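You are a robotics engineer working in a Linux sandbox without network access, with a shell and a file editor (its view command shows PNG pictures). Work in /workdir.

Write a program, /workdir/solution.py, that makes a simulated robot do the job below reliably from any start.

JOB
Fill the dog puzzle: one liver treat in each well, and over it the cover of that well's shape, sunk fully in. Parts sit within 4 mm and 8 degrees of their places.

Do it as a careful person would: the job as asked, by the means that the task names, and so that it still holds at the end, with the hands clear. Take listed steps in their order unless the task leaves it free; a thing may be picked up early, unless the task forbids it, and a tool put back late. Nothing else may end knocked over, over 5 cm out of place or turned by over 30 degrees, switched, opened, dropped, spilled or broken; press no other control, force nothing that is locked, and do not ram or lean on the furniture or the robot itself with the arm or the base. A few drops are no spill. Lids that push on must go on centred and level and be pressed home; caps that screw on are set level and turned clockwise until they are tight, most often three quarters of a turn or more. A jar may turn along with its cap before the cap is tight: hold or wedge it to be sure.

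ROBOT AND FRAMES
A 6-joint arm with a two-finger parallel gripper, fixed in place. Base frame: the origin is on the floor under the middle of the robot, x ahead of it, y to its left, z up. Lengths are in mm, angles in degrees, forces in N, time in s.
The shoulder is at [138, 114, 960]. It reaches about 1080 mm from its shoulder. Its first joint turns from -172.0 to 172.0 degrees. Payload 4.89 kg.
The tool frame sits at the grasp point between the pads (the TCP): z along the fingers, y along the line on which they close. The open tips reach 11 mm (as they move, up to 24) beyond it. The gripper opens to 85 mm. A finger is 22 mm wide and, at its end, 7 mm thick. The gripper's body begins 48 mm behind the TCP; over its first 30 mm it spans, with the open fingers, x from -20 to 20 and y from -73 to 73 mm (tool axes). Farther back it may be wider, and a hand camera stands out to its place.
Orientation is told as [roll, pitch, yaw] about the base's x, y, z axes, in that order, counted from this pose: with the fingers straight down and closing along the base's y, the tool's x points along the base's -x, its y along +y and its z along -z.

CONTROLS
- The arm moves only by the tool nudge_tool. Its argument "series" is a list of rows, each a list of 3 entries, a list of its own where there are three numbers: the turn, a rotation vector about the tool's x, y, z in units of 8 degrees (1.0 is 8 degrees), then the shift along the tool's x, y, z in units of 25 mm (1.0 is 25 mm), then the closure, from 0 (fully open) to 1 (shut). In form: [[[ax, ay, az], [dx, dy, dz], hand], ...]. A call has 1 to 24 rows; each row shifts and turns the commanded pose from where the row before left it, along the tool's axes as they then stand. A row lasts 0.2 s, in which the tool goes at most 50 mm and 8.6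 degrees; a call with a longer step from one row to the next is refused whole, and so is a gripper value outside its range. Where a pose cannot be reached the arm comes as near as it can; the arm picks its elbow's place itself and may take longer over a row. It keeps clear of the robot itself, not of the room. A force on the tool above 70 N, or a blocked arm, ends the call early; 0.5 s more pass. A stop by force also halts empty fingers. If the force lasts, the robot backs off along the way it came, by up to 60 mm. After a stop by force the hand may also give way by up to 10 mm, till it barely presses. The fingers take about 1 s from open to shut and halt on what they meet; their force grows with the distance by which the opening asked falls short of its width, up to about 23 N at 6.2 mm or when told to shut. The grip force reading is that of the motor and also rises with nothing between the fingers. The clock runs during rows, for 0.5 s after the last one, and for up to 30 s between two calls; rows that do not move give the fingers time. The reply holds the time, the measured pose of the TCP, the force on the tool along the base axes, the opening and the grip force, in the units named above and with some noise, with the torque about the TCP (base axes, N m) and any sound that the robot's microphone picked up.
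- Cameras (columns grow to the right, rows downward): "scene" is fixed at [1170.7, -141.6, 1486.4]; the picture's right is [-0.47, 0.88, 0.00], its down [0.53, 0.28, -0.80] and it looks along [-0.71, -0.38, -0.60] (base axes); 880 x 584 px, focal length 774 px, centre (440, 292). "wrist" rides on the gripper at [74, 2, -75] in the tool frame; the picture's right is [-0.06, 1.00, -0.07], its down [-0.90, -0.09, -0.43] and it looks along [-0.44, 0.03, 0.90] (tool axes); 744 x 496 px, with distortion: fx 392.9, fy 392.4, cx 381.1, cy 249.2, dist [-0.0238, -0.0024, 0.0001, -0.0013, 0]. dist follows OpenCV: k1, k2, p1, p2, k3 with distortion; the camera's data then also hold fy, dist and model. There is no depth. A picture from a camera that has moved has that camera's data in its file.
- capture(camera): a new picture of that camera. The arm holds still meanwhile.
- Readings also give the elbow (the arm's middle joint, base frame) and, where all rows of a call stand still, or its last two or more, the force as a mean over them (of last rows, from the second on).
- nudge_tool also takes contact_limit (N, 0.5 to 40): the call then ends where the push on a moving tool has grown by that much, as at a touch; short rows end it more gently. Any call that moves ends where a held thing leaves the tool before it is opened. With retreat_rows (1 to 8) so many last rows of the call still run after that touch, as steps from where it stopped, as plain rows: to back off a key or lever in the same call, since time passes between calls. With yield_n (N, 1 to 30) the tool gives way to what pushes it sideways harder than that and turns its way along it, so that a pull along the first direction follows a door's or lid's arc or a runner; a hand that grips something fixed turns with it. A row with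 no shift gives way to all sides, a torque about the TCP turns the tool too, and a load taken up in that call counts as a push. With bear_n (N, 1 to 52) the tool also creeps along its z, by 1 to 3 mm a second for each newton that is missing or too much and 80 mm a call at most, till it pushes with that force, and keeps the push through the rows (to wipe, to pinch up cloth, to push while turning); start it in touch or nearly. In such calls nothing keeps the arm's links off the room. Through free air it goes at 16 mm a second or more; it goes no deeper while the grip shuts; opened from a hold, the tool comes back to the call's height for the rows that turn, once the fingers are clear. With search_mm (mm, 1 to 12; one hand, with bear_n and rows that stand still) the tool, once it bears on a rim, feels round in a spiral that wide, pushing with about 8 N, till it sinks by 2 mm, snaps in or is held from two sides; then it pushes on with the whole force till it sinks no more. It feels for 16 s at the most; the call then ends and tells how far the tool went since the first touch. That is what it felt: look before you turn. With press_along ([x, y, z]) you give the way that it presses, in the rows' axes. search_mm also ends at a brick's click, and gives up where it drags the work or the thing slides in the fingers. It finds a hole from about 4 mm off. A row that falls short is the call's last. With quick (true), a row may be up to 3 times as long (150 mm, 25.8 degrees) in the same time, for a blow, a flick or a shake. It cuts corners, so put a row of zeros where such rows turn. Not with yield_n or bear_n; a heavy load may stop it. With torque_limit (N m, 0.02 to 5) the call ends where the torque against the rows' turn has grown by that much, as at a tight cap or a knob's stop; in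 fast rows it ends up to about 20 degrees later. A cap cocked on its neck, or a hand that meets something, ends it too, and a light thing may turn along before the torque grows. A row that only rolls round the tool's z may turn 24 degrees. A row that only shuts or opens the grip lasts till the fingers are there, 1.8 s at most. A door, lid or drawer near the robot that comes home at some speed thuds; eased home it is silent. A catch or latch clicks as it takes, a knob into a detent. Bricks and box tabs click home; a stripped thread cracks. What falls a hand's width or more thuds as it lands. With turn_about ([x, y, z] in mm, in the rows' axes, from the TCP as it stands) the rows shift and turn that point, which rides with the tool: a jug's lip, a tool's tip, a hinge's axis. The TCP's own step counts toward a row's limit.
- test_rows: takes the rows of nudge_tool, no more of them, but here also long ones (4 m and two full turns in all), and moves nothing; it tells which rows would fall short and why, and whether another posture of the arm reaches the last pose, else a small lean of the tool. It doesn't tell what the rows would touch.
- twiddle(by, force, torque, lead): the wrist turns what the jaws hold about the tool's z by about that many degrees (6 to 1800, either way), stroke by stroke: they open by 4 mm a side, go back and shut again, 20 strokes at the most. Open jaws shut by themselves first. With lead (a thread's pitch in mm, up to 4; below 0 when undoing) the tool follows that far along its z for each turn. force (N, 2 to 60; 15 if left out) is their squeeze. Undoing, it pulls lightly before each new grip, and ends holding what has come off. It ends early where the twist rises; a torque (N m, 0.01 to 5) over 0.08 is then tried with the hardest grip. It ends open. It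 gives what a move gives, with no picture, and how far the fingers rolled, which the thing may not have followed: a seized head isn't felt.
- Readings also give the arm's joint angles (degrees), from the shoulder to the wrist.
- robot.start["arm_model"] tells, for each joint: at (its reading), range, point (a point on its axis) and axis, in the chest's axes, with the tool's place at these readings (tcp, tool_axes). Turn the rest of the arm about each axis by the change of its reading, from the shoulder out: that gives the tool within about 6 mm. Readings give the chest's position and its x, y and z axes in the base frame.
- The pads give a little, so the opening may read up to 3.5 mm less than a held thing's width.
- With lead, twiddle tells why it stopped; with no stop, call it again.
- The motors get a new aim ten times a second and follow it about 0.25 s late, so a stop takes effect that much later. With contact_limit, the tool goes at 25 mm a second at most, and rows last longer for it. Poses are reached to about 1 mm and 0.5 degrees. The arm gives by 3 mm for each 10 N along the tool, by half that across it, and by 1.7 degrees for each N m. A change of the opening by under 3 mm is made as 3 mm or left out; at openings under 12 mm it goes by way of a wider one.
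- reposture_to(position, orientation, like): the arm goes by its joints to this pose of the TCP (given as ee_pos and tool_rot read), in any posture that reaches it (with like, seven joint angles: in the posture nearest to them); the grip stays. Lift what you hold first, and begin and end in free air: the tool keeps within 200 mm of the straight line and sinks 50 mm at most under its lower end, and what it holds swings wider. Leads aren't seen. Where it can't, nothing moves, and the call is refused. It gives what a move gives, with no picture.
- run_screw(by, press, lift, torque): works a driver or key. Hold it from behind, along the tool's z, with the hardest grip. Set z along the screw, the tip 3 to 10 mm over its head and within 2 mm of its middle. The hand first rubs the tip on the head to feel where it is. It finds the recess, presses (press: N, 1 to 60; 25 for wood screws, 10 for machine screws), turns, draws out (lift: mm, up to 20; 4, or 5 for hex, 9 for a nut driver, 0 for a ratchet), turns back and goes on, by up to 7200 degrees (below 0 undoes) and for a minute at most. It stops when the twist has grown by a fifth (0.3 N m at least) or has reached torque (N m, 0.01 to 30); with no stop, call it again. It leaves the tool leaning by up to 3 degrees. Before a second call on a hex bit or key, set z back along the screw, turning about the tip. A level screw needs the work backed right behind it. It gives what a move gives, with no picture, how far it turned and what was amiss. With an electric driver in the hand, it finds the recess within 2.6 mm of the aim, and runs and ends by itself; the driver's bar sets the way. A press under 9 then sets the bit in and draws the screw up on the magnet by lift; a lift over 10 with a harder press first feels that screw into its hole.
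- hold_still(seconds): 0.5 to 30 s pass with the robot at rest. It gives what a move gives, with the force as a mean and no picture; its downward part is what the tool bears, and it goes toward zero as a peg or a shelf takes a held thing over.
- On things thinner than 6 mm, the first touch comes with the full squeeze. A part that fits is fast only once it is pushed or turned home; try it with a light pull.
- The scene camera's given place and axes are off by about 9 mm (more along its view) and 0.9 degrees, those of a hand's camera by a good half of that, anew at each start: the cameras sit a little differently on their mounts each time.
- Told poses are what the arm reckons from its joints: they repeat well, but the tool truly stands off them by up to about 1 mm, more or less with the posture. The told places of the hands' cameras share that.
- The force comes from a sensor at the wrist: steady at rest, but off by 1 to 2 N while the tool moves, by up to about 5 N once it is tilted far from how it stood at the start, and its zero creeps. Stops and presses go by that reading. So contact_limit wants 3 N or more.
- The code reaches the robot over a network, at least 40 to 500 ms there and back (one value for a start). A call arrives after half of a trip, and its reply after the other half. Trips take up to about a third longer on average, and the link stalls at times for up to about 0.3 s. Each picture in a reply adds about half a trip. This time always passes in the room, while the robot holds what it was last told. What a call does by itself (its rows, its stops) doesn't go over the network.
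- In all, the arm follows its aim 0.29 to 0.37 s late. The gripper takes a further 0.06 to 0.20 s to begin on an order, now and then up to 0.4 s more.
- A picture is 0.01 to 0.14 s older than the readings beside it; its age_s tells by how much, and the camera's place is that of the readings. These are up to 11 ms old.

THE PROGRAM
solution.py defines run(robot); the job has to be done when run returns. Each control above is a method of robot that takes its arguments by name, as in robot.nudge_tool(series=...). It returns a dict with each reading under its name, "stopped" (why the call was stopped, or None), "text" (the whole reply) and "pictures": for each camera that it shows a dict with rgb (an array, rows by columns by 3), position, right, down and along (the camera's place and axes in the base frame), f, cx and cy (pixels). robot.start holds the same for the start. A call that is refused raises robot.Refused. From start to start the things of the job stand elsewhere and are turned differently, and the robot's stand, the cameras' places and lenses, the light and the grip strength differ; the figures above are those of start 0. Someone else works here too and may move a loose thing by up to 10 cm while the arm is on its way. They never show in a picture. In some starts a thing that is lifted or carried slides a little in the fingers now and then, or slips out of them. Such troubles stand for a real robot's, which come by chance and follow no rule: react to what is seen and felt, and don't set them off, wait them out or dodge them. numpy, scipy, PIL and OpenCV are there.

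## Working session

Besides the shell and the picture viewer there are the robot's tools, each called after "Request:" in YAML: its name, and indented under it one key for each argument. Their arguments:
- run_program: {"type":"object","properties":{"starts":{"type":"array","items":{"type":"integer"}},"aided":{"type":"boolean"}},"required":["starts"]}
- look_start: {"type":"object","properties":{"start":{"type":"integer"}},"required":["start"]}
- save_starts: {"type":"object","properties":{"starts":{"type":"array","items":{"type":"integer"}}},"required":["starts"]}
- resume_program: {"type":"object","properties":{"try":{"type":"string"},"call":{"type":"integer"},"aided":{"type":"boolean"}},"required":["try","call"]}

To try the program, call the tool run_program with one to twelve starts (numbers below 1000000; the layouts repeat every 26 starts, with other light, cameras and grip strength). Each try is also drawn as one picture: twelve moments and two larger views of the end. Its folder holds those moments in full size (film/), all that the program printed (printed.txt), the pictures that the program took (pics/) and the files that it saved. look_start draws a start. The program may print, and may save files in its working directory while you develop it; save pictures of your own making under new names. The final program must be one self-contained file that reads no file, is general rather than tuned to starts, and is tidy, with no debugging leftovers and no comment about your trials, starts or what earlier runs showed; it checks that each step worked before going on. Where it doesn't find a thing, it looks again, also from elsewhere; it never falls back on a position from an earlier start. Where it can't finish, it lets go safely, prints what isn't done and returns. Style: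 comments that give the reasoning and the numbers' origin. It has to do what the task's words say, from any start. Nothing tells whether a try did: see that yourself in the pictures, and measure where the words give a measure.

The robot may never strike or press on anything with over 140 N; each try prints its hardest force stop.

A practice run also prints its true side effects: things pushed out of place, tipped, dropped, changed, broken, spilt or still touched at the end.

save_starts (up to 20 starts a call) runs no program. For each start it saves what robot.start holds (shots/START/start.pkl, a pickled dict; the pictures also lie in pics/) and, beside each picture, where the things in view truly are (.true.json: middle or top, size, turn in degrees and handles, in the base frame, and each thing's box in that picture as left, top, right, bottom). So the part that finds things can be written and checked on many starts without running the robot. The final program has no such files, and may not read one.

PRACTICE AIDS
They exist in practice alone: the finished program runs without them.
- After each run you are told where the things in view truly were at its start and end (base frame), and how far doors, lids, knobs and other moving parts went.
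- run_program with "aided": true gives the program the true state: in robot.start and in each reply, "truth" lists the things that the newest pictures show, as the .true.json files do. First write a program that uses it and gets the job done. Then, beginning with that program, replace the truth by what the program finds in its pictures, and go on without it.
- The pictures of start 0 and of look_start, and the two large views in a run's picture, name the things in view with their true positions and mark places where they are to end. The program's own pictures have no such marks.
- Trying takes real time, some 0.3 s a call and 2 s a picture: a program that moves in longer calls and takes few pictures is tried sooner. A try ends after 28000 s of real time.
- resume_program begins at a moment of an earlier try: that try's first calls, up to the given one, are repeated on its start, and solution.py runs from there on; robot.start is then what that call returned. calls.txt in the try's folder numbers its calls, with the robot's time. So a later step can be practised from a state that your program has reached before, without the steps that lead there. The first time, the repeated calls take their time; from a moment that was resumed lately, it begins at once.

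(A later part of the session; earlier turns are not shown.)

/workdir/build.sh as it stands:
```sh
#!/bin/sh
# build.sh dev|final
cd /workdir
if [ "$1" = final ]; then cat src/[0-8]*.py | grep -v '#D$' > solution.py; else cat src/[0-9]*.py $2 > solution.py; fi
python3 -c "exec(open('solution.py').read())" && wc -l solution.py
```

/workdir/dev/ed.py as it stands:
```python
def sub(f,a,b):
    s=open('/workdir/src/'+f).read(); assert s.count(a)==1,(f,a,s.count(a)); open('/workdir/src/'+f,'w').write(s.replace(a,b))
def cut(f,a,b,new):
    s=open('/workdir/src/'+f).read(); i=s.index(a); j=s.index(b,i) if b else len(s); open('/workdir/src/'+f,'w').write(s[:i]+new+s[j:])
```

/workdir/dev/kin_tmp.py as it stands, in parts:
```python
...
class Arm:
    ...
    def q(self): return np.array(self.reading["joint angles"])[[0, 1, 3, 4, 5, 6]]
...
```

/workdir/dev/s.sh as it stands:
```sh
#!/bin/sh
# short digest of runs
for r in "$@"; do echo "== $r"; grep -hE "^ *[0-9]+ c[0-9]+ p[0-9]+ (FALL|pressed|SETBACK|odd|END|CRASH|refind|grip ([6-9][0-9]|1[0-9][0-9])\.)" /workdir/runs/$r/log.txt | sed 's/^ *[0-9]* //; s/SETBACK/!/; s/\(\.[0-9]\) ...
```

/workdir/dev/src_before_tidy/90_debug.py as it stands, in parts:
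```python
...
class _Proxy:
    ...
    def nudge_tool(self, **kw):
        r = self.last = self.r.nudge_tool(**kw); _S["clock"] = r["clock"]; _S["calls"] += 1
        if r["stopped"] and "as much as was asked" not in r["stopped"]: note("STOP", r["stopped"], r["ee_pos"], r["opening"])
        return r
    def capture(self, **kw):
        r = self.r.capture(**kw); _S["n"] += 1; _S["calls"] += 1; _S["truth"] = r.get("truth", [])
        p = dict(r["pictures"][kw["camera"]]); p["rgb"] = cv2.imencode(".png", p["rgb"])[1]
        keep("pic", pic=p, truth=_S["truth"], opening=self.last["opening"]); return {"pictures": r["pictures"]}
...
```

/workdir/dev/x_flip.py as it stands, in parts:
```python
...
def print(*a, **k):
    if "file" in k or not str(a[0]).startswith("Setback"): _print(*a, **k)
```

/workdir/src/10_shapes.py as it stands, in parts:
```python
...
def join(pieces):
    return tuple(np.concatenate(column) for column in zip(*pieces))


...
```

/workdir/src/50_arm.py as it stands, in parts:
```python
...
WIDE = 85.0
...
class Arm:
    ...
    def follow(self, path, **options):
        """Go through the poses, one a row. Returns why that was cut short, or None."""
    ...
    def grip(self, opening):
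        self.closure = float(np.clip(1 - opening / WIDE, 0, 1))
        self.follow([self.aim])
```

```bash
cd /workdir && dev/s.sh 031_start111 031_start1014 031_start1015 031_start1016 031_start1017 031_start1018 031_start1019 031_start1020; for s in 1014 1016; do grep -B11 "missed the treat" runs/031_start$s/log.txt | cut -c1-130 | grep -E "part|at |shut -"; grep -A2 "missed the treat" runs/031_start$s/log.txt | tail -1 | cut -c1-50; done; for s in 1016 1018 1020 111; do echo $s; grep -B3 "STOP.*left the tool" runs/031_start$s/log.txt | cut -c1-150; done
```

```text
== 031_start111
c79 p27 ! stopped in row 8: the held thing left the tool 14.10
c107 p37 ! stopped in row 10: the held thing left the tool 14.10
c302 p97 END 679.92 95.75
drops 12.0:dy-0,t0 10.3:dy1,t0 8.3:dy-0,t0 9.7:dy-0,t0 8.4:dy2,t0
sinks -0.3 1.0 1.1 0.2 0.3 0.5
== 031_start1014
c64 p21 ! the fingers missed the treat 25.20
c266 p85 ! the well can't be reached with this grip 16.80
c290 p92 END 601.43 95.79
drops 10.3:dy0,t0 11.7:dy-12,t0 10.3:dy7,t0 11.6:dy-1,t0 9.3:dy0,t90 10.2:dy-9,t90
sinks -0.4 0.6 0.7 -0.7 -0.5 -0.6
== 031_start1015
c211 p70 pressed {} <-0.5 -1.5 2.6 y180.0 t0.2> [0.4 4.1 4.20]
c256 p85 END 534.46 60.64
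drops 9.4:dy2,t0 9.1:dy-1,t0 9.5:dy-1,t0 8.3:dy-4,t0 11.0:dy-1,t90 8.0:dy9,t90
sinks 1.0 -0.5 -0.1 5.7 -1.0 -0.7
== 031_start1016
c92 p27 ! the fingers missed the treat 22.80
c115 p35 ! stopped in row 2: the held thing left the tool 13.30
c139 p43 ! stopped in row 2: the held thing left the tool 13.70
c301 p92 pressed {} <-0.7 0.3 -1.3 y179.9 t0.2> [-2.0 1.4 7.40]
c339 p105 END 633.48 93.37
drops 8.7:dy-0,t0 10.6:dy1,t0 8.8:dy-0,t0 9.3:dy8,t0 9.3:dy1,t0 8.7:dy-0,t0
sinks 2.1 -0.2 0.0 4.6 0.3 -0.2
== 031_start1017
c249 p82 END 521.76 70.64
drops 9.3:dy-30,t0 10.6:dy-1,t0 10.2:dy-2,t0 8.8:dy2,t0 12.0:dy6,t0 10.4:dy-1,t0
sinks -0.8 1.2 -0.2 0.1 -0.7 -0.4
== 031_start1018
c57 p21 ! stopped in row 3: the held thing left the tool 15.60
c81 p29 ! stopped in row 6: the held thing left the tool 15.20
c191 p61 ! stopped in row 3: the held thing left the tool 16.10
c260 p82 pressed {} <0.7 0.5 4.3 y0.0 t0.2> [-0.2 0.3 5.10]
c340 p109 END 695.47 110.04
drops 8.8:dy-3,t0 11.3:dy-1,t0 10.7:dy-2,t0 8.7:dy1,t0 8.1:dy-0,t0 8.3:dy1,t0
sinks -0.1 4.4 -1.0 0.2 0.8 -0.2 0.7
== 031_start1019
c172 p57 ! the well can't be reached with this grip 14.80
c209 p68 pressed {} <-0.4 -0.1 3.5 y-0.1 t0.1> [-0.2 1.2 5.00]
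c255 p83 pressed {} <0.5 -0.6 -0.6 y-165.0 t0.0> [-0.4 2.4 5.40]
c288 p95 END 556.11 68.09
drops 8.0:dy12,t0 10.0:dy4,t0 11.9:dy-3,t0 8.8:dy-2,t0 11.6:dy8,t0 11.2:dy-1,t0
sinks -1.2 3.6 0.9 0.1 4.3 -0.8
== 031_start1020
c35 p15 ! stopped in row 1: the held thing left the tool 15.10
c179 p59 ! the well can't be reached with this grip 16.90
c228 p73 pressed {} <0.9 0.7 -0.5 y180.0 t0.3> [0.4 0.8 5.20]
c286 p93 END 655.69 97.69
drops 9.6:dy0,t0 9.9:dy0,t0 9.0:dy0,t0 9.3:dy0,t0 8.9:dy-2,t0 10.0:dy-5,t0
sinks 0.7 -0.5 5.2 0.3 -0.0 -0.0
 112 c54 p21 part treat 0.85 0.84 1.00 <658.6 -641.9 774.1 y62.0 t0.0> TRUE [0.40 -0.10 -0.60] dy0 t0
 117 c55 p21 at [0.10 0.49 0.31] [0.08 -0.27 0.35]
 120 c57 p21 shut -1.84 0.00 [0.00 -1.10 1.10]
 122 c59 p21 shut -1.84 0.10 [-0.30 -0.80 1.10]
 124 c61 p21 shut -2.74 0.00 [-0.40 -1.20 1.00]
 126 c63 p21 shut -4.64 0.10 [0.10 -1.10 0.80]
 127 c64 p21 SETBACK the fingers missed the treat 25.20
 149 c78 p27 survey False [<467.3 -584.1 773.1 y17
 158 c83 p27 at [-0.13 0.12 -0.19] [0.01 -0.20 -0.15]
 160 c85 p27 shut -0.90 0.10 [-0.80 0.60 0.20]
 162 c87 p27 shut -2.10 0.00 [-0.50 0.80 0.30]
 164 c89 p27 shut -2.80 0.00 [-0.70 0.90 0.50]
 166 c91 p27 shut -5.10 0.10 [-0.80 0.80 0.20]
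 168 c92 p27 SETBACK the fingers missed the treat 22.80
 189 c106 p33 survey False [<555.3 -534.0 765.6 y-
1016
  76 c33 p15 grip 0.00 15.00 <444.8 -437.2 801.4 y-138.2 t0.0> [-61.95 28.51 109.17 137.68 90.00 -103.70] 0.00
  81 c34 p15 at [-0.40 -0.32 0.09] [-0.27 0.16 -0.25]
  82 c35 p15 shut 2.50 0.10 [-0.10 0.10 -0.40]
  84 c36 p15 STOP stopped in row 1: the held thing left the tool; the commanded pose is now the measured one [444.30 -437.60 801.60] 16.70
--
 115 c56 p21 grip 3.00 15.00 <775.6 -527.5 801.8 y-115.1 t6.0> [-43.50 67.16 35.45 104.52 95.69 -108.54] 0.00
 120 c57 p21 at [-0.19 -0.55 -0.30] [-0.22 -0.23 -0.01]
 121 c58 p21 shut 2.90 0.00 [0.60 0.50 0.10]
 123 c59 p21 STOP stopped in row 1: the held thing left the tool; the commanded pose is now the measured one [775.40 -528.10 801.60] 13.70
--
 211 c112 p35 at [-0.18 -0.87 -0.70] [-0.01 0.22 0.21]
 212 c113 p35 shut 2.50 0.10 [0.00 0.10 0.20]
 213 c114 p35 shut -0.90 20.10 [0.00 -0.30 0.30]
 214 c115 p35 STOP stopped in row 2: the held thing left the tool; the commanded pose is now the measured one [631.60 -402.50 815.50] 13.30
--
 257 c136 p43 at [0.18 -0.51 -0.10] [-0.00 0.00 -0.21]
 258 c137 p43 shut 2.50 0.10 [0.20 0.50 1.30]
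 259 c138 p43 shut -0.90 13.30 [-0.10 0.40 1.30]
 260 c139 p43 STOP stopped in row 2: the held thing left the tool; the commanded pose is now the measured one [586.40 -404.00 816.30] 13.70
--
 369 c201 p63 shut 2.50 0.10 [-0.30 0.20 -0.10]
 370 c202 p63 shut -1.70 1.80 [-0.20 0.10 -0.30]
 371 c203 p63 shut 2.10 0.00 [-0.30 0.00 -0.10]
 373 c204 p63 STOP stopped in row 1: the held thing left the tool; the commanded pose is now the measured one [631.50 -402.00 800.50] 15.20
1018
 118 c54 p21 at [0.49 -0.52 -0.50] [0.18 -0.14 -0.21]
 120 c55 p21 shut 2.91 0.10 [0.60 -0.40 0.00]
 121 c56 p21 shut -0.99 17.60 [0.30 -0.10 0.10]
 122 c57 p21 STOP stopped in row 3: the held thing left the tool; the commanded pose is now the measured one [323.80 -610.00 828.60] 15.60
--
 168 c78 p29 shut 2.01 0.00 [-0.10 -0.60 0.10]
 170 c79 p29 shut -0.29 4.00 [-0.10 -0.50 0.40]
 171 c80 p29 deliver heart 5.98 <399.2 -830.3 826.6 y176.1 t0.0>
 173 c81 p29 STOP stopped in row 6: the held thing left the tool; the commanded pose is now the measured one [482.50 -695.40 883.10] 15.20
--
 319 c162 p55 grip 0.00 17.09 <461.1 -674.1 810.2 y178.5 t0.0> [-69.08 49.94 67.57 117.51 90.00 -67.60] 0.00
 324 c163 p55 at [-0.22 0.48 -0.08] [0.10 0.10 0.28]
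 325 c164 p55 shut 2.91 0.00 [-0.60 -0.20 0.30]
 327 c165 p55 STOP stopped in row 1: the held thing left the tool; the commanded pose is now the measured one [460.90 -673.60 810.30] 15.60
--
 362 c188 p61 at [0.19 -0.06 -0.21] [-0.30 0.06 -0.09]
 363 c189 p61 shut 2.91 0.10 [-0.20 -1.60 0.60]
 364 c190 p61 shut -0.99 18.00 [0.10 -0.90 0.60]
 365 c191 p61 STOP stopped in row 3: the held thing left the tool; the commanded pose is now the measured one [268.40 -572.20 826.40] 16.10
1020
  85 c32 p15 at [0.59 -0.40 -0.37] [-0.36 -0.02 0.17]
  87 c33 p15 shut 2.80 0.00 [0.60 0.40 0.50]
  88 c34 p15 shut -2.90 35.20 [0.50 0.30 0.50]
  89 c35 p15 STOP stopped in row 1: the held thing left the tool; the commanded pose is now the measured one [542.60 -491.00 808.10] 15.10
111
  96 c33 p15 grip 14.40 15.57 <802.2 -513.0 807.1 y-173.7 t18.0> [-47.08 61.57 50.00 122.53 75.63 -52.02] 0.00
 103 c34 p15 at [-0.42 0.25 0.33] [-0.19 -0.02 -0.19]
 105 c35 p15 shut 2.03 0.00 [-0.10 -0.40 0.40]
 107 c36 p15 STOP stopped in row 1: the held thing left the tool; the commanded pose is now the measured one [801.70 -512.80 807.40] 16.00
--
 186 c76 p27 shut 2.33 0.00 [0.00 0.30 0.10]
 188 c77 p27 shut -0.37 4.40 [0.00 0.10 0.10]
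 190 c78 p27 deliver bone 1.44 <641.2 -580.0 821.3 y96.1 t0.1>
 192 c79 p27 STOP stopped in row 8: the held thing left the tool; the commanded pose is now the measured one [592.40 -609.70 900.00] 14.10
--
 254 c104 p36 pit bone 0.34 TRUE [-72.30 -5.90 0.00] dy1 t0
 256 c106 p37 held 0.84 [0.02 -0.00 0.11] [-0.00 -0.04 0.00] TRUE [0.40 -0.70 -0.10] dy-0 t0 0.17 15.20
 256 c106 p37 track 0.86 <0.0 -0.1 0.1 y0.0 t0.0> [0.14 0.00]
 259 c107 p37 STOP stopped in row 10: the held thing left the tool; the commanded pose is now the measured one [640.90 -579.20 829.90] 14.10
--
 318 c134 p49 grip 0.00 15.57 <333.5 -573.6 808.1 y-19.2 t0.0> [-76.69 33.20 99.44 132.63 90.00 122.50] 0.00
 324 c135 p49 at [0.03 -0.93 0.27] [-0.06 0.13 -0.11]
 325 c136 p49 shut 2.83 0.10 [0.30 0.00 0.50]
 327 c137 p49 STOP stopped in row 1: the held thing left the tool; the commanded pose is now the measured one [333.50 -574.50 808.50] 17.60
--
 328 c138 p49 shut 2.03 0.00 [0.30 -0.10 0.40]
 330 c139 p49 shut -1.97 0.00 [0.30 0.10 0.40]
 331 c140 p49 shut 2.33 0.10 [0.30 0.00 0.40]
 333 c141 p49 STOP stopped in row 1: the held thing left the tool; the commanded pose is now the measured one [333.50 -574.50 808.50] 13.10
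--
 361 c159 p55 grip 0.00 15.57 <386.2 -606.0 808.1 y-4.8 t0.0> [-72.94 38.75 89.25 128.00 90.00 111.89] 0.32
 366 c160 p55 at [-0.55 -0.23 -0.76] [-0.00 0.00 -0.17]
 368 c161 p55 shut 2.03 0.10 [0.20 -0.10 0.40]
 370 c162 p55 STOP stopped in row 1: the held thing left the tool; the commanded pose is now the measured one [385.60 -606.20 807.50] 14.10
--
 407 c183 p61 high 0.69
 408 c184 p61 at [0.02 0.12 -0.01] [0.11 0.09 -0.14]
 410 c185 p61 shut 2.83 0.20 [-0.10 -0.30 0.40]
 412 c186 p61 STOP stopped in row 1: the held thing left the tool; the commanded pose is now the measured one [493.70 -395.80 796.00] 20.80
```

```bash
cd /workdir && for r in runs/02[04789]_* runs/03*; do awk -v r=$r '$4=="part"{k=$5} $4=="shut"&&k=="treat"&&$6>7{h=h" "$6} $4=="STOP"&&/left the tool/{ if(p=="shut"&&pf<1) g++; else c++} {p=$4; pf=$6} END{if(g+c>0||h!="") print r,"ingrip",g+0,"carry",c+0,"high",h}' $r/log.txt; done; sed -n 5,22p runs/031_start1016/log.txt | cut -c1-150; echo; sed -n 5,16p runs/031_start1020/log.txt | cut -c1-150; echo; grep -A14 "c135 p49 at" runs/031_start111/log.txt | cut -c1-150
```

```text
runs/020_start28 ingrip 0 carry 0 high  10.00 9.90 9.10 8.90 10.20 10.90
runs/020_start30 ingrip 0 carry 0 high  7.90 8.20 8.40
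runs/020_start33 ingrip 0 carry 1 high  9.40 8.50 9.30 8.80 8.60 8.50 8.40
runs/020_start34 ingrip 0 carry 0 high  7.80 8.00
runs/020_start35 ingrip 0 carry 1 high  8.30 7.80 8.40 8.30 8.40
runs/024_start57 ingrip 0 carry 0 high  8.90 9.00 9.80
runs/024_start58 ingrip 0 carry 0 high  9.20 9.70 7.80 8.60 8.90 9.40
runs/024_start61 ingrip 0 carry 0 high  8.00 8.30 7.70 8.30 8.00 7.60
runs/024_start62 ingrip 1 carry 0 high  7.10 8.60
runs/027_start193 ingrip 0 carry 0 high  8.70 9.40 9.80 9.90
runs/028_start59 ingrip 0 carry 1 high  8.80 9.70 9.40
runs/028_start60 ingrip 0 carry 1 high 
runs/028_start64 ingrip 0 carry 0 high  7.40 7.20
runs/029_start113 ingrip 0 carry 1 high 
runs/029_start28 ingrip 0 carry 1 high  11.10
runs/030_start111 ingrip 1 carry 0 high 
runs/031_start1016 ingrip 3 carry 2 high  7.30 20.10 13.30 9.70 8.70
runs/031_start1018 ingrip 1 carry 3 high  17.60 18.00
runs/031_start1020 ingrip 0 carry 1 high  35.20 10.50
runs/031_start111 ingrip 5 carry 2 high 
  74 c31 p14 part treat 0.88 0.88 0.98 <445.0 -437.1 766.3 y41.4 t0.0> TRUE [0.00 0.10 0.20] dy1 t0
  76 c33 p15 part treat 0.88 0.91 0.98 <444.8 -437.2 766.0 y41.8 t0.0> TRUE [0.20 0.20 0.50] dy0 t0
  76 c33 p15 grip 0.00 15.00 <444.8 -437.2 801.4 y-138.2 t0.0> [-61.95 28.51 109.17 137.68 90.00 -103.70] 0.00
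  81 c34 p15 at [-0.40 -0.32 0.09] [-0.27 0.16 -0.25]
  82 c35 p15 shut 2.50 0.10 [-0.10 0.10 -0.40]
  84 c36 p15 STOP stopped in row 1: the held thing left the tool; the commanded pose is now the measured one [444.30 -437.60 801.60] 16.70
  84 c36 p15 shut 1.70 0.90 [-0.20 0.20 -0.40]
  86 c37 p15 shut 2.90 0.00 [-0.30 0.40 -0.20]
  88 c38 p15 shut 6.70 0.00 [-0.10 0.00 -0.30]
  89 c39 p15 shut 2.50 0.10 [-0.20 0.00 -0.20]
  90 c40 p15 shut -1.70 7.30 [-0.20 0.20 -0.20]
  92 c41 p15 deliver house 1.33 <493.6 -595.1 815.8 y-178.8 t0.0>
  94 c43 p16 held 0.94 [-0.01 -0.00 0.02] [-0.00 -0.00 0.00] TRUE [-0.80 0.20 -0.30] dy-0 t0 0.17 13.30
  94 c43 p16 track 0.96 <-0.1 0.0 0.1 y-0.0 t0.0> [0.01 0.01]
  94 c43 p16 pit house 0.29 TRUE [57.60 -0.90 104.80] dy-0 t0
  96 c45 p17 held 0.94 [-0.01 -0.00 0.02] [-0.00 -0.00 0.00] TRUE [-0.30 -0.60 0.70] dy-0 t0 0.17 13.30
  96 c45 p17 track 0.96 <0.1 -0.1 -0.1 y-0.0 t0.0> [0.14 0.04]
 100 c46 p17 drop <-0.0 -0.4 8.7 y-179.9 t0.2>

  78 c29 p14 part treat 0.80 0.80 1.00 <542.0 -490.6 766.1 y126.3 t0.0> TRUE [0.00 -1.40 0.30] dy-0 t0
  80 c31 p15 part treat 0.82 0.83 0.96 <542.0 -490.6 766.4 y126.6 t0.0> TRUE [-0.00 -1.40 0.00] dy-1 t0
  80 c31 p15 grip 0.00 17.20 <542.0 -490.6 804.0 y36.6 t0.0> [-56.74 39.05 89.47 128.51 90.00 86.62] 0.00
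  85 c32 p15 at [0.59 -0.40 -0.37] [-0.36 -0.02 0.17]
  87 c33 p15 shut 2.80 0.00 [0.60 0.40 0.50]
  88 c34 p15 shut -2.90 35.20 [0.50 0.30 0.50]
  89 c35 p15 STOP stopped in row 1: the held thing left the tool; the commanded pose is now the measured one [542.60 -491.00 808.10] 15.10
  89 c35 p15 SETBACK stopped in row 1: the held thing left the tool 15.10
 112 c49 p21 track 0.87 <0.0 -0.1 0.1 y-0.0 t0.0> [0.22 0.02]
 112 c49 p21 survey False [<546.8 -614.3 765.9 y-171.8 t0.0> [246.00 130.00]] [rou 0.75 [-0.60 -1.30 -0.20] dy0 t16] [hea 0.73 [-0.40 -2.10 0.40] dy-0
 133 c52 p22 part treat 0.85 0.85 0.95 <651.7 -482.8 766.5 y61.1 t0.0> TRUE [-0.70 -1.20 -0.10] dy-0 t0
 135 c54 p23 part treat 0.84 0.84 0.94 <651.7 -482.9 766.4 y61.4 t0.0> TRUE [-0.70 -1.10 -0.00] dy-0 t0

 324 c135 p49 at [0.03 -0.93 0.27] [-0.06 0.13 -0.11]
 325 c136 p49 shut 2.83 0.10 [0.30 0.00 0.50]
 327 c137 p49 STOP stopped in row 1: the held thing left the tool; the commanded pose is now the measured one [333.50 -574.50 808.50] 17.60
 327 c137 p49 shut 2.03 1.10 [0.30 -0.10 0.50]
 328 c138 p49 shut 2.03 0.00 [0.30 -0.10 0.40]
 330 c139 p49 shut -1.97 0.00 [0.30 0.10 0.40]
 331 c140 p49 shut 2.33 0.10 [0.30 0.00 0.40]
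 333 c141 p49 STOP stopped in row 1: the held thing left the tool; the commanded pose is now the measured one [333.50 -574.50 808.50] 13.10
 333 c141 p49 shut -2.47 2.70 [0.30 0.10 0.50]
 335 c142 p49 shut 2.33 0.00 [0.50 0.10 0.40]
 336 c143 p49 shut -2.47 6.50 [0.30 0.10 0.60]
 338 c144 p49 deliver hexagon 0.45 <488.9 -524.1 821.8 y6.1 t0.1>
 341 c146 p50 held 0.88 [0.23 0.00 0.29] [0.00 -0.09 -0.00] TRUE [0.20 0.20 0.10] dy-0 t0 0.38 13.10
 341 c146 p50 track 0.88 <-0.2 -0.0 -0.4 y0.0 t0.0> [0.04 0.00]
 341 c146 p50 pit hexagon 0.29 TRUE [7.30 -71.90 0.30] dy-0 t0
```

```bash
cd /workdir && ls runs/031_start1016; sed -n 33,42p runs/031_start1016/calls.txt | cut -c1-400
```

```text
calls.txt
film
film.png
keep.pkl
log.txt
pics
printed.txt
solution.py
33 76.6 s capture
34 81.0 s nudge_tool
35 82.2 s nudge_tool
36 84.3 s nudge_tool
37 85.8 s nudge_tool
38 87.7 s nudge_tool
39 88.6 s nudge_tool
40 89.7 s nudge_tool
41 91.5 s nudge_tool
42 94.3 s nudge_tool
```

```bash
cd /workdir && cat > solution.py <<'E'
import numpy as np
def run(robot):
    r=robot.start; p=np.array(r['ee_pos'])
    def show(tag,r):
        T=[t for t in r.get('truth',[]) if t['name']=='liver treat']
        t=min(T,key=lambda t:np.linalg.norm(t['centre']-p)) if T else None
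        print(tag,r['clock'],r['ee_pos'],r['opening'],r['gripper_force'],r['ft_force'],t and (t['centre'],t['yaw'],t['tilt']),(r['stopped'] or '')[:50])
    show('start',r)
    r=robot.nudge_tool(series=[[[0,0,0],[0,0,0],1-13.6/85]]); show('shut',r); print(r['text'])
    for i in range(6):
        r=robot.hold_still(seconds=0.5); show('still',r)
    for i in range(2): show('pic',dict(r,**robot.capture(camera='wrist')))
E
```

```text
(no output)
```

Request:
resume_program:
  try: "031_start1016"
  call: 35
  aided: true

```text
start 1016: the program ran to its end; ended at 92 s after 9 calls; force stops 0; side effects: puzzle treat2 is still touched; picture: runs/032_start1016/film.png
truly, at the start (base frame, mm): dog puzzle middle [564.0, -559.0, 782.0], turned -179.0 degrees; liver treat middle [632.0, -402.0, 774.0], turned 27.0 degrees; liver treat middle [775.0, -528.0, 774.0], turned -24.0 degrees; liver treat middle [445.0, -437.0, 774.0], turned -48.0 degrees; liver treat middle [502.0, -421.0, 774.0], turned 4.0 degrees; liver treat middle [551.0, -454.0, 774.0], turned 44.0 degrees; liver treat middle [586.0, -403.0, 774.0], turned -23.0 degrees; bone cover middle [269.0, -475.0, 774.0], turned 43.0 degrees; heart cover middle [817.0, -455.0, 768.0], turned -47.0 degrees; house cover middle [398.0, -691.0, 780.0], turned -151.0 degrees; square cover middle [841.0, -590.0, 768.0], turned -102.0 degrees; round cover middle [300.0, -612.0, 774.0], turned -39.0 degrees; hexagon cover middle [703.0, -316.0, 768.0], turned -26.0 degrees; orange half middle [123.0, -594.0, 781.0], turned -27.0 degrees; orange half middle [159.0, -652.0, 781.0], turned -27.0 degrees; fruit plate middle [124.0, -633.0, 765.0], turned -27.0 degrees
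truly, at the end (base frame, mm): dog puzzle middle [564.0, -559.0, 782.0], turned -179.0 degrees; liver treat middle [632.0, -402.0, 774.0], turned 27.0 degrees; liver treat middle [775.0, -528.0, 774.0], turned -24.0 degrees; liver treat middle [445.0, -437.0, 774.0], turned -48.0 degrees; liver treat middle [502.0, -421.0, 774.0], turned 4.0 degrees; liver treat middle [551.0, -454.0, 774.0], turned 44.0 degrees; liver treat middle [586.0, -403.0, 774.0], turned -23.0 degrees; bone cover middle [269.0, -475.0, 774.0], turned 43.0 degrees; heart cover middle [817.0, -455.0, 768.0], turned -47.0 degrees; house cover middle [398.0, -691.0, 780.0], turned -151.0 degrees; square cover middle [841.0, -590.0, 768.0], turned -102.0 degrees; round cover middle [300.0, -612.0, 774.0], turned -39.0 degrees; hexagon cover middle [703.0, -316.0, 768.0], turned -26.0 degrees; treat board middle [556.0, -533.0, 760.0], turned -170.0 degrees; orange half middle [159.0, -652.0, 781.0], turned -27.0 degrees; fruit plate middle [124.0, -633.0, 765.0], turned -27.0 degrees
truly, parts that move: wire bail turns from 0 (shut) to 115 (open) degrees: 0 at the start, 0 to 0 on the way, 0 at the end
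start 82.2 [444.3, -437.5, 801.5] 17.5 0.0 [-0.1, 0.1, -0.4] ([445.0, -437.0, 774.0], -48.0, 0) 
shut 84.3 [444.3, -437.5, 801.5] 16.7 0.9 [-0.2, 0.2, -0.4] ([445.0, -437.0, 774.0], -48.0, 0) stopped in row 1: the held thing left the tool; th
clock: 84.3
ee_pos: [444.3, -437.5, 801.5]
tool_rot: [-0.1, -0.2, 42.0]
ft_force: [-0.2, 0.2, -0.4]
mean force: [-0.2, 0.13, -0.32]
torque: [-0.03, -0.03, 0.01]
opening: 16.7
gripper_force: 0.9
joint angles: [-62.1, 28.5, 0.0, 109.3, 137.8, 89.8, -104.1]
elbow: [161.0, -176.1, 1334.2]
joints allow a turn about the tool's z of: [280.0, -70.0]
chest position: [-0.0, -0.0, 959.8]
chest axes: [[1.0, 0.0, 0.0], [0.0, 1.0, 0.0], [0.0, 0.0, 1.0]]
stopped in row 1: the held thing left the tool; the commanded pose is now the measured one
still 85.4 [444.3, -437.5, 801.5] 14.1 0.9 [-0.3, 0.1, -0.6] ([445.0, -437.0, 774.0], -48.0, 0) 
still 86.5 [444.3, -437.5, 801.5] 14.1 1.2 [0.0, 0.0, -0.5] ([445.0, -437.0, 774.0], -48.0, 0) 
still 87.7 [444.3, -437.5, 801.5] 14.1 1.3 [-0.3, 0.2, -0.4] ([445.0, -437.0, 774.0], -48.0, 0) 
still 88.8 [444.3, -437.5, 801.5] 14.1 0.9 [-0.2, 0.2, -0.5] ([445.0, -437.0, 774.0], -48.0, 0) 
still 90.0 [444.3, -437.5, 801.5] 14.1 1.1 [-0.4, 0.2, -0.6] ([445.0, -437.0, 774.0], -48.0, 0) 
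still 91.1 [444.3, -437.5, 801.5] 14.1 1.5 [0.0, 0.3, -0.4] ([445.0, -437.0, 774.0], -48.0, 0) 
pic 91.1 [444.3, -437.5, 801.5] 14.1 1.5 [0.0, 0.3, -0.4] ([445.0, -437.0, 774.0], -48.0, 0) 
pic 91.1 [444.3, -437.5, 801.5] 14.1 1.5 [0.0, 0.3, -0.4] ([445.0, -437.0, 774.0], -48.0, 0)
```

```bash
cd /workdir && cat > solution.py <<'E'
import numpy as np
def run(robot):
    def go(w,n=1): return robot.nudge_tool(series=[[[0,0,0],[0,0,0],1-w/85]]*n)
    for wide,to in ((2.5,1.4),(8,1.4),(8,2.3),(2.5,2.3),(5,1.4),(2.5,1.4)):
        out=[]
        for i in range(8):
            t=go(15+wide)['clock']; r=go(15-to); q=go(15-to)
            out.append('%.1fs %.1f/%.0f%s>%.1f/%.1f%s'%(r['clock']-t,r['opening'],r['gripper_force'],'!'*bool(r['stopped']),q['opening'],q['gripper_force'],'!'*bool(q['stopped'])))
        print(wide,to,' | '.join(out))
    go(25)
E
```

```text
(no output)
```

Request:
resume_program:
  try: "031_start1016"
  call: 35

```text
start 1016: the program ran to its end; ended at 247 s after 145 calls; force stops 0; side effects: the hand isn't clear of puzzle treat2; picture: runs/033_start1016/film.png
truly, at the start (base frame, mm): dog puzzle middle [564.0, -559.0, 782.0], turned -179.0 degrees; liver treat middle [632.0, -402.0, 774.0], turned 27.0 degrees; liver treat middle [775.0, -528.0, 774.0], turned -24.0 degrees; liver treat middle [445.0, -437.0, 774.0], turned -48.0 degrees; liver treat middle [502.0, -421.0, 774.0], turned 4.0 degrees; liver treat middle [551.0, -454.0, 774.0], turned 44.0 degrees; liver treat middle [586.0, -403.0, 774.0], turned -23.0 degrees; bone cover middle [269.0, -475.0, 774.0], turned 43.0 degrees; heart cover middle [817.0, -455.0, 768.0], turned -47.0 degrees; house cover middle [398.0, -691.0, 780.0], turned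 -151.0 degrees; square cover middle [841.0, -590.0, 768.0], turned -102.0 degrees; round cover middle [300.0, -612.0, 774.0], turned -39.0 degrees; hexagon cover middle [703.0, -316.0, 768.0], turned -26.0 degrees; orange half middle [123.0, -594.0, 781.0], turned -27.0 degrees; orange half middle [159.0, -652.0, 781.0], turned -27.0 degrees; fruit plate middle [124.0, -633.0, 765.0], turned -27.0 degrees
truly, at the end (base frame, mm): dog puzzle middle [564.0, -559.0, 782.0], turned -179.0 degrees; liver treat middle [632.0, -402.0, 774.0], turned 27.0 degrees; liver treat middle [775.0, -528.0, 774.0], turned -24.0 degrees; liver treat middle [445.0, -437.0, 774.0], turned -48.0 degrees; liver treat middle [502.0, -421.0, 774.0], turned 4.0 degrees; liver treat middle [551.0, -454.0, 774.0], turned 44.0 degrees; liver treat middle [586.0, -403.0, 774.0], turned -23.0 degrees; bone cover middle [269.0, -475.0, 774.0], turned 43.0 degrees; heart cover middle [817.0, -455.0, 768.0], turned -47.0 degrees; house cover middle [398.0, -691.0, 780.0], turned -151.0 degrees; square cover middle [841.0, -590.0, 768.0], turned -102.0 degrees; round cover middle [300.0, -613.0, 774.0], turned -39.0 degrees; hexagon cover middle [703.0, -316.0, 768.0], turned -26.0 degrees; treat board middle [556.0, -533.0, 760.0], turned -170.0 degrees; orange half middle [159.0, -652.0, 781.0], turned -27.0 degrees; fruit plate middle [124.0, -633.0, 765.0], turned -27.0 degrees
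2.5 1.4 1.1s 13.7/30>14.1/1.3! | 1.2s 14.1/0>14.1/0.6 | 1.5s 14.1/0>14.1/0.6 | 1.5s 14.1/2>14.1/1.7 | 1.2s 14.1/1>14.1/0.5 | 1.5s 14.1/0>14.1/0.8 | 1.5s 14.1/2>14.1/2.3 | 1.2s 14.1/0>14.1/0.9
8 1.4 1.1s 14.1/0>14.1/0.1 | 1.2s 14.1/2>14.1/2.1 | 1.6s 14.1/1>14.1/1.0 | 1.4s 14.1/0>14.1/0.1 | 1.3s 14.1/2>14.1/1.9 | 1.1s 14.1/1>14.1/0.6 | 1.2s 14.1/0>14.1/0.2 | 1.2s 14.1/2>14.1/2.2
8 2.3 1.9s 17.5/0>13.7/1.5! | 1.3s 13.7/3>13.7/2.7 | 1.2s 13.7/3>13.7/2.9 | 1.1s 13.7/3>13.7/2.8 | 1.4s 13.7/3>13.7/3.2 | 1.3s 13.7/3>13.7/3.0 | 1.3s 13.7/3>13.7/3.2 | 1.2s 13.7/3>13.7/2.6
2.5 2.3 1.2s 13.7/3>13.7/2.8 | 1.1s 13.7/3>13.7/2.8 | 1.2s 13.7/3>13.7/3.0 | 1.1s 13.7/3>13.7/3.2 | 1.2s 13.7/3>13.7/2.4 | 1.2s 13.7/3>13.7/3.0 | 1.1s 13.7/3>13.7/3.2 | 1.2s 13.7/3>13.7/3.0
5 1.4 1.3s 13.7/1>13.7/0.2 | 1.1s 14.1/0>14.1/0.5 | 1.2s 14.1/0>14.1/0.6 | 1.1s 14.1/0>14.1/0.1 | 1.3s 14.1/0>14.1/0.1 | 1.2s 14.1/0>14.1/0.0 | 1.2s 14.1/0>14.1/0.0 | 1.2s 14.1/0>14.1/0.1
2.5 1.4 1.2s 14.1/0>14.1/0.0 | 1.1s 14.1/0>14.1/0.1 | 1.2s 14.1/0>14.1/0.1 | 1.2s 14.1/0>14.1/0.0 | 1.1s 14.1/0>14.1/0.0 | 1.2s 14.1/0>14.1/0.0 | 1.1s 14.1/0>14.1/0.1 | 1.1s 14.1/0>14.1/0.1
```

```bash
cd /workdir && for s in 1014 1016; do echo $s; grep -E " part treat|SETBACK| result " runs/031_start$s/log.txt | awk '{print $2,$4,$5,$9,$10,$11,$12}' | head -32 | tr '\n' ';' | sed 's/part treat//g'; echo; done
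```

```text
1014
c30  <401.9 -484.9 773.5 y-4.6;c32  <401.9 -485.1 773.9 y-3.6;c49 result TRUE dy0 t0  ;c52  <658.7 -641.9 773.8 y62.1;c54  <658.6 -641.9 774.1 y62.0;c64 SETBACK the treat 25.20  ;c81  <670.4 -592.4 773.5 y60.1;c83  <670.5 -592.4 773.5 y149.9;c98 result TRUE dy-12 t0  ;c101  <732.7 -516.3 761.5 y48.7;c103  <732.7 -516.2 761.4 y48.6;c119 result TRUE dy7 t0  ;c122  <380.6 -510.1 773.4 y53.8;c124  <380.7 -510.0 773.5 y143.5;c140 result TRUE dy-1 t0  ;c143  <209.8 -562.3 761.2 y109.1;c145  <209.9 -562.2 761.7 y19.6;c160 result TRUE dy0 t90  ;c163  <505.7 -431.6 761.4 y36.2;c165  <505.7 -431.6 761.4 y35.8;c181 result TRUE dy-9 t90  ;c266 SETBACK the reached with this grip;
1016
c31  <445.0 -437.1 766.3 y41.4;c33  <444.8 -437.2 766.0 y41.8;c51 result TRUE dy-0 t0  ;c54  <775.3 -528.0 766.1 y66.6;c56  <775.3 -528.2 766.1 y64.9;c76 result TRUE dy1 t0  ;c79  <502.1 -421.0 766.4 y4.0;c81  <502.0 -421.2 766.2 y3.2;c92 SETBACK the treat 22.80  ;c109  <631.7 -402.2 765.7 y26.3;c111  <631.8 -401.9 766.2 y28.2;c115 SETBACK stopped the held thing left;c132  <585.8 -403.5 765.9 y67.1;c134  <586.1 -403.4 766.3 y67.7;c139 SETBACK stopped the held thing left;c156  <551.7 -453.8 766.1 y132.8;c158  <551.7 -453.8 766.5 y134.2;c172 result TRUE dy-0 t0  ;c175  <508.5 -450.7 766.2 y6.5;c177  <508.5 -450.8 766.5 y5.6;c192 result TRUE dy8 t0  ;c195  <632.0 -402.3 766.1 y23.7;c197  <631.6 -402.5 766.0 y31.4;c217 result TRUE dy1 t0  ;c220  <586.1 -403.3 765.8 y67.7;c222  <586.1 -403.5 766.0 y68.2;c242 result TRUE dy-0 t0  ;
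```

```bash
cd /workdir && python3 - <<'E'
exec(open('dev/ed.py').read())
sub('50_arm.py','''        self.closure = float(np.clip(1 - opening / WIDE, 0, 1))
        self.follow([self.aim])
''','''        self.closure = float(np.clip(1 - opening / WIDE, 0, 1))
        if self.follow([self.aim]):     # cut short: the fingers are still on their way
            self.follow([self.aim])
''')
E
./build.sh dev
```

```text
1904 solution.py
```

Request:
run_program:
  starts: [1021,1022,1023,1024,1025,1026]
  aided: true

```text
start 1021: the program ran to its end; ended at 477 s after 254 calls; force stops 0; side effects: none; picture: runs/034_start1021/film.png
truly, at the start (base frame, mm): dog puzzle middle [565.0, -552.0, 788.0], turned -174.0 degrees; liver treat middle [805.0, -513.0, 780.0], turned 95.0 degrees; liver treat middle [434.0, -461.0, 780.0], turned 22.0 degrees; liver treat middle [553.0, -419.0, 780.0], turned -97.0 degrees; liver treat middle [494.0, -396.0, 767.0], turned 176.0 degrees; liver treat middle [386.0, -606.0, 780.0], turned -95.0 degrees; liver treat middle [334.0, -574.0, 780.0], turned 160.0 degrees; bone cover middle [368.0, -405.0, 782.0], turned 150.0 degrees; heart cover middle [796.0, -434.0, 786.0], turned 20.0 degrees; house cover middle [478.0, -713.0, 774.0], turned -118.0 degrees; square cover middle [782.0, -655.0, 786.0], turned -74.0 degrees; round cover middle [396.0, -537.0, 786.0], turned -158.0 degrees; hexagon cover middle [766.0, -346.0, 774.0], turned 85.0 degrees
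truly, at the end (base frame, mm): dog puzzle middle [565.0, -552.0, 788.0], turned -174.0 degrees; bone cover middle [641.0, -580.0, 811.0], turned -174.0 degrees; heart cover middle [568.0, -587.0, 811.0], turned -173.0 degrees; house cover middle [498.0, -599.0, 811.0], turned -174.0 degrees; square cover middle [634.0, -508.0, 811.0], turned -84.0 degrees; round cover middle [561.0, -516.0, 811.0], turned -147.0 degrees; hexagon cover middle [488.0, -525.0, 811.0], turned 66.0 degrees
truly, parts that move: wire bail turns from 0 (shut) to 115 (open) degrees: 0 at the start, 0 to 0 on the way, 0 at the end
Done: each well holds a treat and is closed by its cover.

start 1022: the program ran to its end; ended at 458 s after 250 calls; force stops 0; side effects: none; picture: runs/034_start1022/film.png
truly, at the start (base frame, mm): dog puzzle middle [455.0, -706.0, 791.0], turned 168.0 degrees; liver treat middle [639.0, -539.0, 770.0], turned -30.0 degrees; liver treat middle [442.0, -510.0, 770.0], turned -134.0 degrees; liver treat middle [440.0, -574.0, 782.0], turned 81.0 degrees; liver treat middle [395.0, -507.0, 770.0], turned -158.0 degrees; liver treat middle [349.0, -497.0, 770.0], turned 152.0 degrees; liver treat middle [555.0, -529.0, 770.0], turned -91.0 degrees; bone cover middle [288.0, -556.0, 790.0], turned 165.0 degrees; heart cover middle [709.0, -695.0, 790.0], turned -5.0 degrees; house cover middle [225.0, -738.0, 790.0], turned 79.0 degrees; square cover middle [659.0, -751.0, 790.0], turned -142.0 degrees; round cover middle [265.0, -614.0, 790.0], turned 86.0 degrees; hexagon cover middle [722.0, -591.0, 790.0], turned -175.0 degrees; orange half middle [110.0, -626.0, 788.0], turned -92.0 degrees; orange half middle [44.0, -623.0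, 788.0], turned -93.0 degrees; fruit plate middle [76.0, -643.0, 772.0], turned -92.0 degrees
truly, at the end (base frame, mm): dog puzzle middle [455.0, -706.0, 791.0], turned 168.0 degrees; bone cover middle [523.0, -761.0, 816.0], turned 168.0 degrees; heart cover middle [447.0, -742.0, 816.0], turned 168.0 degrees; house cover middle [369.0, -730.0, 816.0], turned 168.0 degrees; square cover middle [540.0, -685.0, 816.0], turned -102.0 degrees; round cover middle [463.0, -668.0, 816.0], turned 107.0 degrees; hexagon cover middle [387.0, -650.0, 816.0], turned 167.0 degrees; orange half middle [110.0, -626.0, 788.0], turned -92.0 degrees; orange half middle [44.0, -623.0, 788.0], turned -93.0 degrees; fruit plate middle [76.0, -643.0, 772.0], turned -92.0 degrees; orange half middle [74.0, -681.0, 788.0], turned -92.0 degrees; cup of rice middle [-105.0, -606.0, 788.0], turned -122.0 degrees; cream jug middle [-153.0, -796.0, 834.0], turned 51.0 degrees
truly, parts that move: wire bail turns from 0 (shut) to 115 (open) degrees: 0 at the start, 0 to 0 on the way, 0 at the end
Done: each well holds a treat and is closed by its cover.

start 1023: the program ran to its end; ended at 502 s after 250 calls; force stops 0; side effects: none; picture: runs/034_start1023/film.png
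truly, at the start (base frame, mm): dog puzzle middle [602.0, -616.0, 796.0], turned 174.0 degrees; liver treat middle [811.0, -537.0, 788.0], turned -180.0 degrees; liver treat middle [852.0, -639.0, 788.0], turned 71.0 degrees; liver treat middle [344.0, -582.0, 776.0], turned -46.0 degrees; liver treat middle [339.0, -629.0, 776.0], turned 120.0 degrees; liver treat middle [386.0, -637.0, 788.0], turned 169.0 degrees; liver treat middle [516.0, -467.0, 788.0], turned -142.0 degrees; bone cover middle [425.0, -417.0, 782.0], turned 154.0 degrees; heart cover middle [893.0, -527.0, 782.0], turned -53.0 degrees; house cover middle [418.0, -698.0, 795.0], turned -125.0 degrees; square cover middle [441.0, -572.0, 795.0], turned -141.0 degrees; round cover middle [844.0, -705.0, 795.0], turned 141.0 degrees; hexagon cover middle [732.0, -422.0, 782.0], turned -151.0 degrees; orange half middle [242.0, -643.0, 794.0], turned -103.0 degrees; orange half middle [179.0, -627.0, 794.0], turned -104.0 degrees; treat board middle [618.0, -589.0, 774.0], turned -179.0 degrees
truly, at the end (base frame, mm): dog puzzle middle [602.0, -617.0, 796.0], turned 174.0 degrees; bone cover middle [668.0, -659.0, 818.0], turned 175.0 degrees; heart cover middle [598.0, -650.0, 818.0], turned 174.0 degrees; house cover middle [529.0, -648.0, 818.0], turned 174.0 degrees; square cover middle [676.0, -589.0, 818.0], turned -96.0 degrees; round cover middle [605.0, -581.0, 818.0], turned 135.0 degrees; hexagon cover middle [536.0, -575.0, 818.0], turned 175.0 degrees; orange half middle [242.0, -643.0, 794.0], turned -103.0 degrees; orange half middle [179.0, -627.0, 794.0], turned -104.0 degrees; treat board middle [618.0, -589.0, 774.0], turned -179.0 degrees; fruit plate middle [206.0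, -653.0, 778.0], turned -104.0 degrees; orange half middle [197.0, -690.0, 794.0], turned -104.0 degrees
truly, parts that move: wire bail turns from 0 (shut) to 115 (open) degrees: 0 at the start, 0 to 0 on the way, 0 at the end
Done: each well holds a treat and is closed by its cover.

start 1024: the program ran to its end; ended at 526 s after 261 calls; force stops 0; side effects: none; picture: runs/034_start1024/film.png
truly, at the start (base frame, mm): dog puzzle middle [589.0, -512.0, 779.0], turned 177.0 degrees; liver treat middle [847.0, -333.0, 759.0], turned 133.0 degrees; liver treat middle [630.0, -380.0, 771.0], turned 180.0 degrees; liver treat middle [611.0, -407.0, 771.0], turned 79.0 degrees; liver treat middle [558.0, -387.0, 771.0], turned -2.0 degrees; liver treat middle [508.0, -357.0, 759.0], turned 169.0 degrees; liver treat middle [477.0, -406.0, 771.0], turned -106.0 degrees; bone cover middle [383.0, -445.0, 777.0], turned 170.0 degrees; heart cover middle [826.0, -456.0, 777.0], turned 103.0 degrees; house cover middle [416.0, -605.0, 777.0], turned -176.0 degrees; square cover middle [866.0, -564.0, 772.0], turned 146.0 degrees; round cover middle [431.0, -511.0, 777.0], turned -98.0 degrees; hexagon cover middle [710.0, -313.0, 772.0], turned 91.0 degrees; treat board middle [599.0, -492.0, 757.0], turned -166.0 degrees; orange half middle [251.0, -563.0, 778.0], turned -44.0 degrees; fruit plate middle [241.0, -600.0, 762.0], turned -44.0 degrees
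truly, at the end (base frame, mm): dog puzzle middle [590.0, -512.0, 779.0], turned 177.0 degrees; bone cover middle [659.0, -550.0, 801.0], turned 177.0 degrees; heart cover middle [588.0, -546.0, 801.0], turned 177.0 degrees; house cover middle [517.0, -547.0, 801.0], turned 178.0 degrees; square cover middle [662.0, -480.0, 801.0], turned 178.0 degrees; round cover middle [591.0, -477.0, 801.0], turned -79.0 degrees; hexagon cover middle [520.0, -474.0, 801.0], turned 57.0 degrees; treat board middle [599.0, -492.0, 757.0], turned -166.0 degrees; orange half middle [251.0, -563.0, 778.0], turned -44.0 degrees; fruit plate middle [241.0, -600.0, 762.0], turned -44.0 degrees; orange half middle [269.0, -628.0, 778.0], turned -44.0 degrees; orange half middle [203.0, -611.0, 778.0], turned -45.0 degrees
truly, parts that move: wire bail turns from 0 (shut) to 115 (open) degrees: 0 at the start, 0 to 0 on the way, 0 at the end
Done: each well holds a treat and is closed by its cover.

start 1025: the program ran to its end; ended at 508 s after 270 calls; force stops 0; side effects: none; picture: runs/034_start1025/film.png
truly, at the start (base frame, mm): dog puzzle middle [447.0, -610.0, 790.0], turned 163.0 degrees; liver treat middle [561.0, -485.0, 782.0], turned -170.0 degrees; liver treat middle [721.0, -689.0, 770.0], turned 132.0 degrees; liver treat middle [185.0, -594.0, 770.0], turned -103.0 degrees; liver treat middle [467.0, -502.0, 782.0], turned -134.0 degrees; liver treat middle [324.0, -468.0, 782.0], turned -41.0 degrees; liver treat middle [506.0, -450.0, 770.0], turned 63.0 degrees; bone cover middle [241.0, -425.0, 776.0], turned 7.0 degrees; heart cover middle [639.0, -432.0, 776.0], turned 101.0 degrees; house cover middle [347.0, -764.0, 776.0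], turned -153.0 degrees; square cover middle [649.0, -659.0, 788.0], turned -100.0 degrees; round cover middle [244.0, -564.0, 788.0], turned 22.0 degrees; hexagon cover middle [663.0, -585.0, 788.0], turned 66.0 degrees; orange half middle [75.0, -634.0, 790.0], turned -91.0 degrees; orange half middle [7.0, -632.0, 790.0], turned -92.0 degrees; fruit plate middle [40.0, -653.0, 773.0], turned -92.0 degrees
truly, at the end (base frame, mm): dog puzzle middle [447.0, -609.0, 790.0], turned 163.0 degrees; bone cover middle [504.0, -663.0, 812.0], turned -17.0 degrees; heart cover middle [438.0, -640.0, 812.0], turned 162.0 degrees; house cover middle [369.0, -625.0, 812.0], turned 162.0 degrees; square cover middle [524.0, -596.0, 812.0], turned -107.0 degrees; round cover middle [456.0, -577.0, 812.0], turned 48.0 degrees; hexagon cover middle [391.0, -555.0, 812.0], turned 43.0 degrees; orange half middle [75.0, -634.0, 790.0], turned -91.0 degrees; orange half middle [7.0, -632.0, 790.0], turned -92.0 degrees; fruit plate middle [40.0, -653.0, 773.0], turned -92.0 degrees; orange half middle [39.0, -693.0, 790.0], turned -92.0 degrees; cup of rice middle [-117.0, -640.0, 788.0], turned -81.0 degrees; treat board middle [452.0, -595.0, 768.0], turned 178.0 degrees
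truly, parts that move: wire bail turns from 0 (shut) to 115 (open) degrees: 0 at the start, 0 to 0 on the way, 0 at the end
Setback: the round is not where it seemed to be.
Done: each well holds a treat and is closed by its cover.

start 1026: the program ran to its end; ended at 533 s after 284 calls; force stops 0; side effects: none; picture: runs/034_start1026/film.png
truly, at the start (base frame, mm): dog puzzle middle [465.0, -685.0, 796.0], turned 173.0 degrees; liver treat middle [731.0, -553.0, 776.0], turned -150.0 degrees; liver treat middle [477.0, -521.0, 776.0], turned -174.0 degrees; liver treat middle [479.0, -587.0, 788.0], turned 96.0 degrees; liver treat middle [433.0, -572.0, 788.0], turned -177.0 degrees; liver treat middle [417.0, -513.0, 776.0], turned -106.0 degrees; liver treat middle [337.0, -513.0, 776.0], turned -55.0 degrees; bone cover middle [243.0, -502.0, 790.0], turned -107.0 degrees; heart cover middle [738.0, -679.0, 782.0], turned -154.0 degrees; house cover middle [322.0, -824.0, 782.0], turned -68.0 degrees; square cover middle [698.0, -792.0, 795.0], turned 95.0 degrees; round cover middle [276.0, -626.0, 795.0], turned 86.0 degrees; hexagon cover middle [663.0, -522.0, 782.0], turned -150.0 degrees
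truly, at the end (base frame, mm): dog puzzle middle [465.0, -685.0, 796.0], turned 173.0 degrees; bone cover middle [532.0, -729.0, 819.0], turned -7.0 degrees; heart cover middle [462.0, -718.0, 819.0], turned 173.0 degrees; house cover middle [390.0, -714.0, 819.0], turned 171.0 degrees; square cover middle [541.0, -658.0, 819.0], turned 83.0 degrees; round cover middle [471.0, -649.0, 819.0], turned 96.0 degrees; hexagon cover middle [399.0, -640.0, 819.0], turned 173.0 degrees
truly, parts that move: wire bail turns from 0 (shut) to 115 (open) degrees: 0 at the start, 0 to 0 on the way, 0 at the end
Setback: the fingers missed the treat.
Done: each well holds a treat and is closed by its cover.
```

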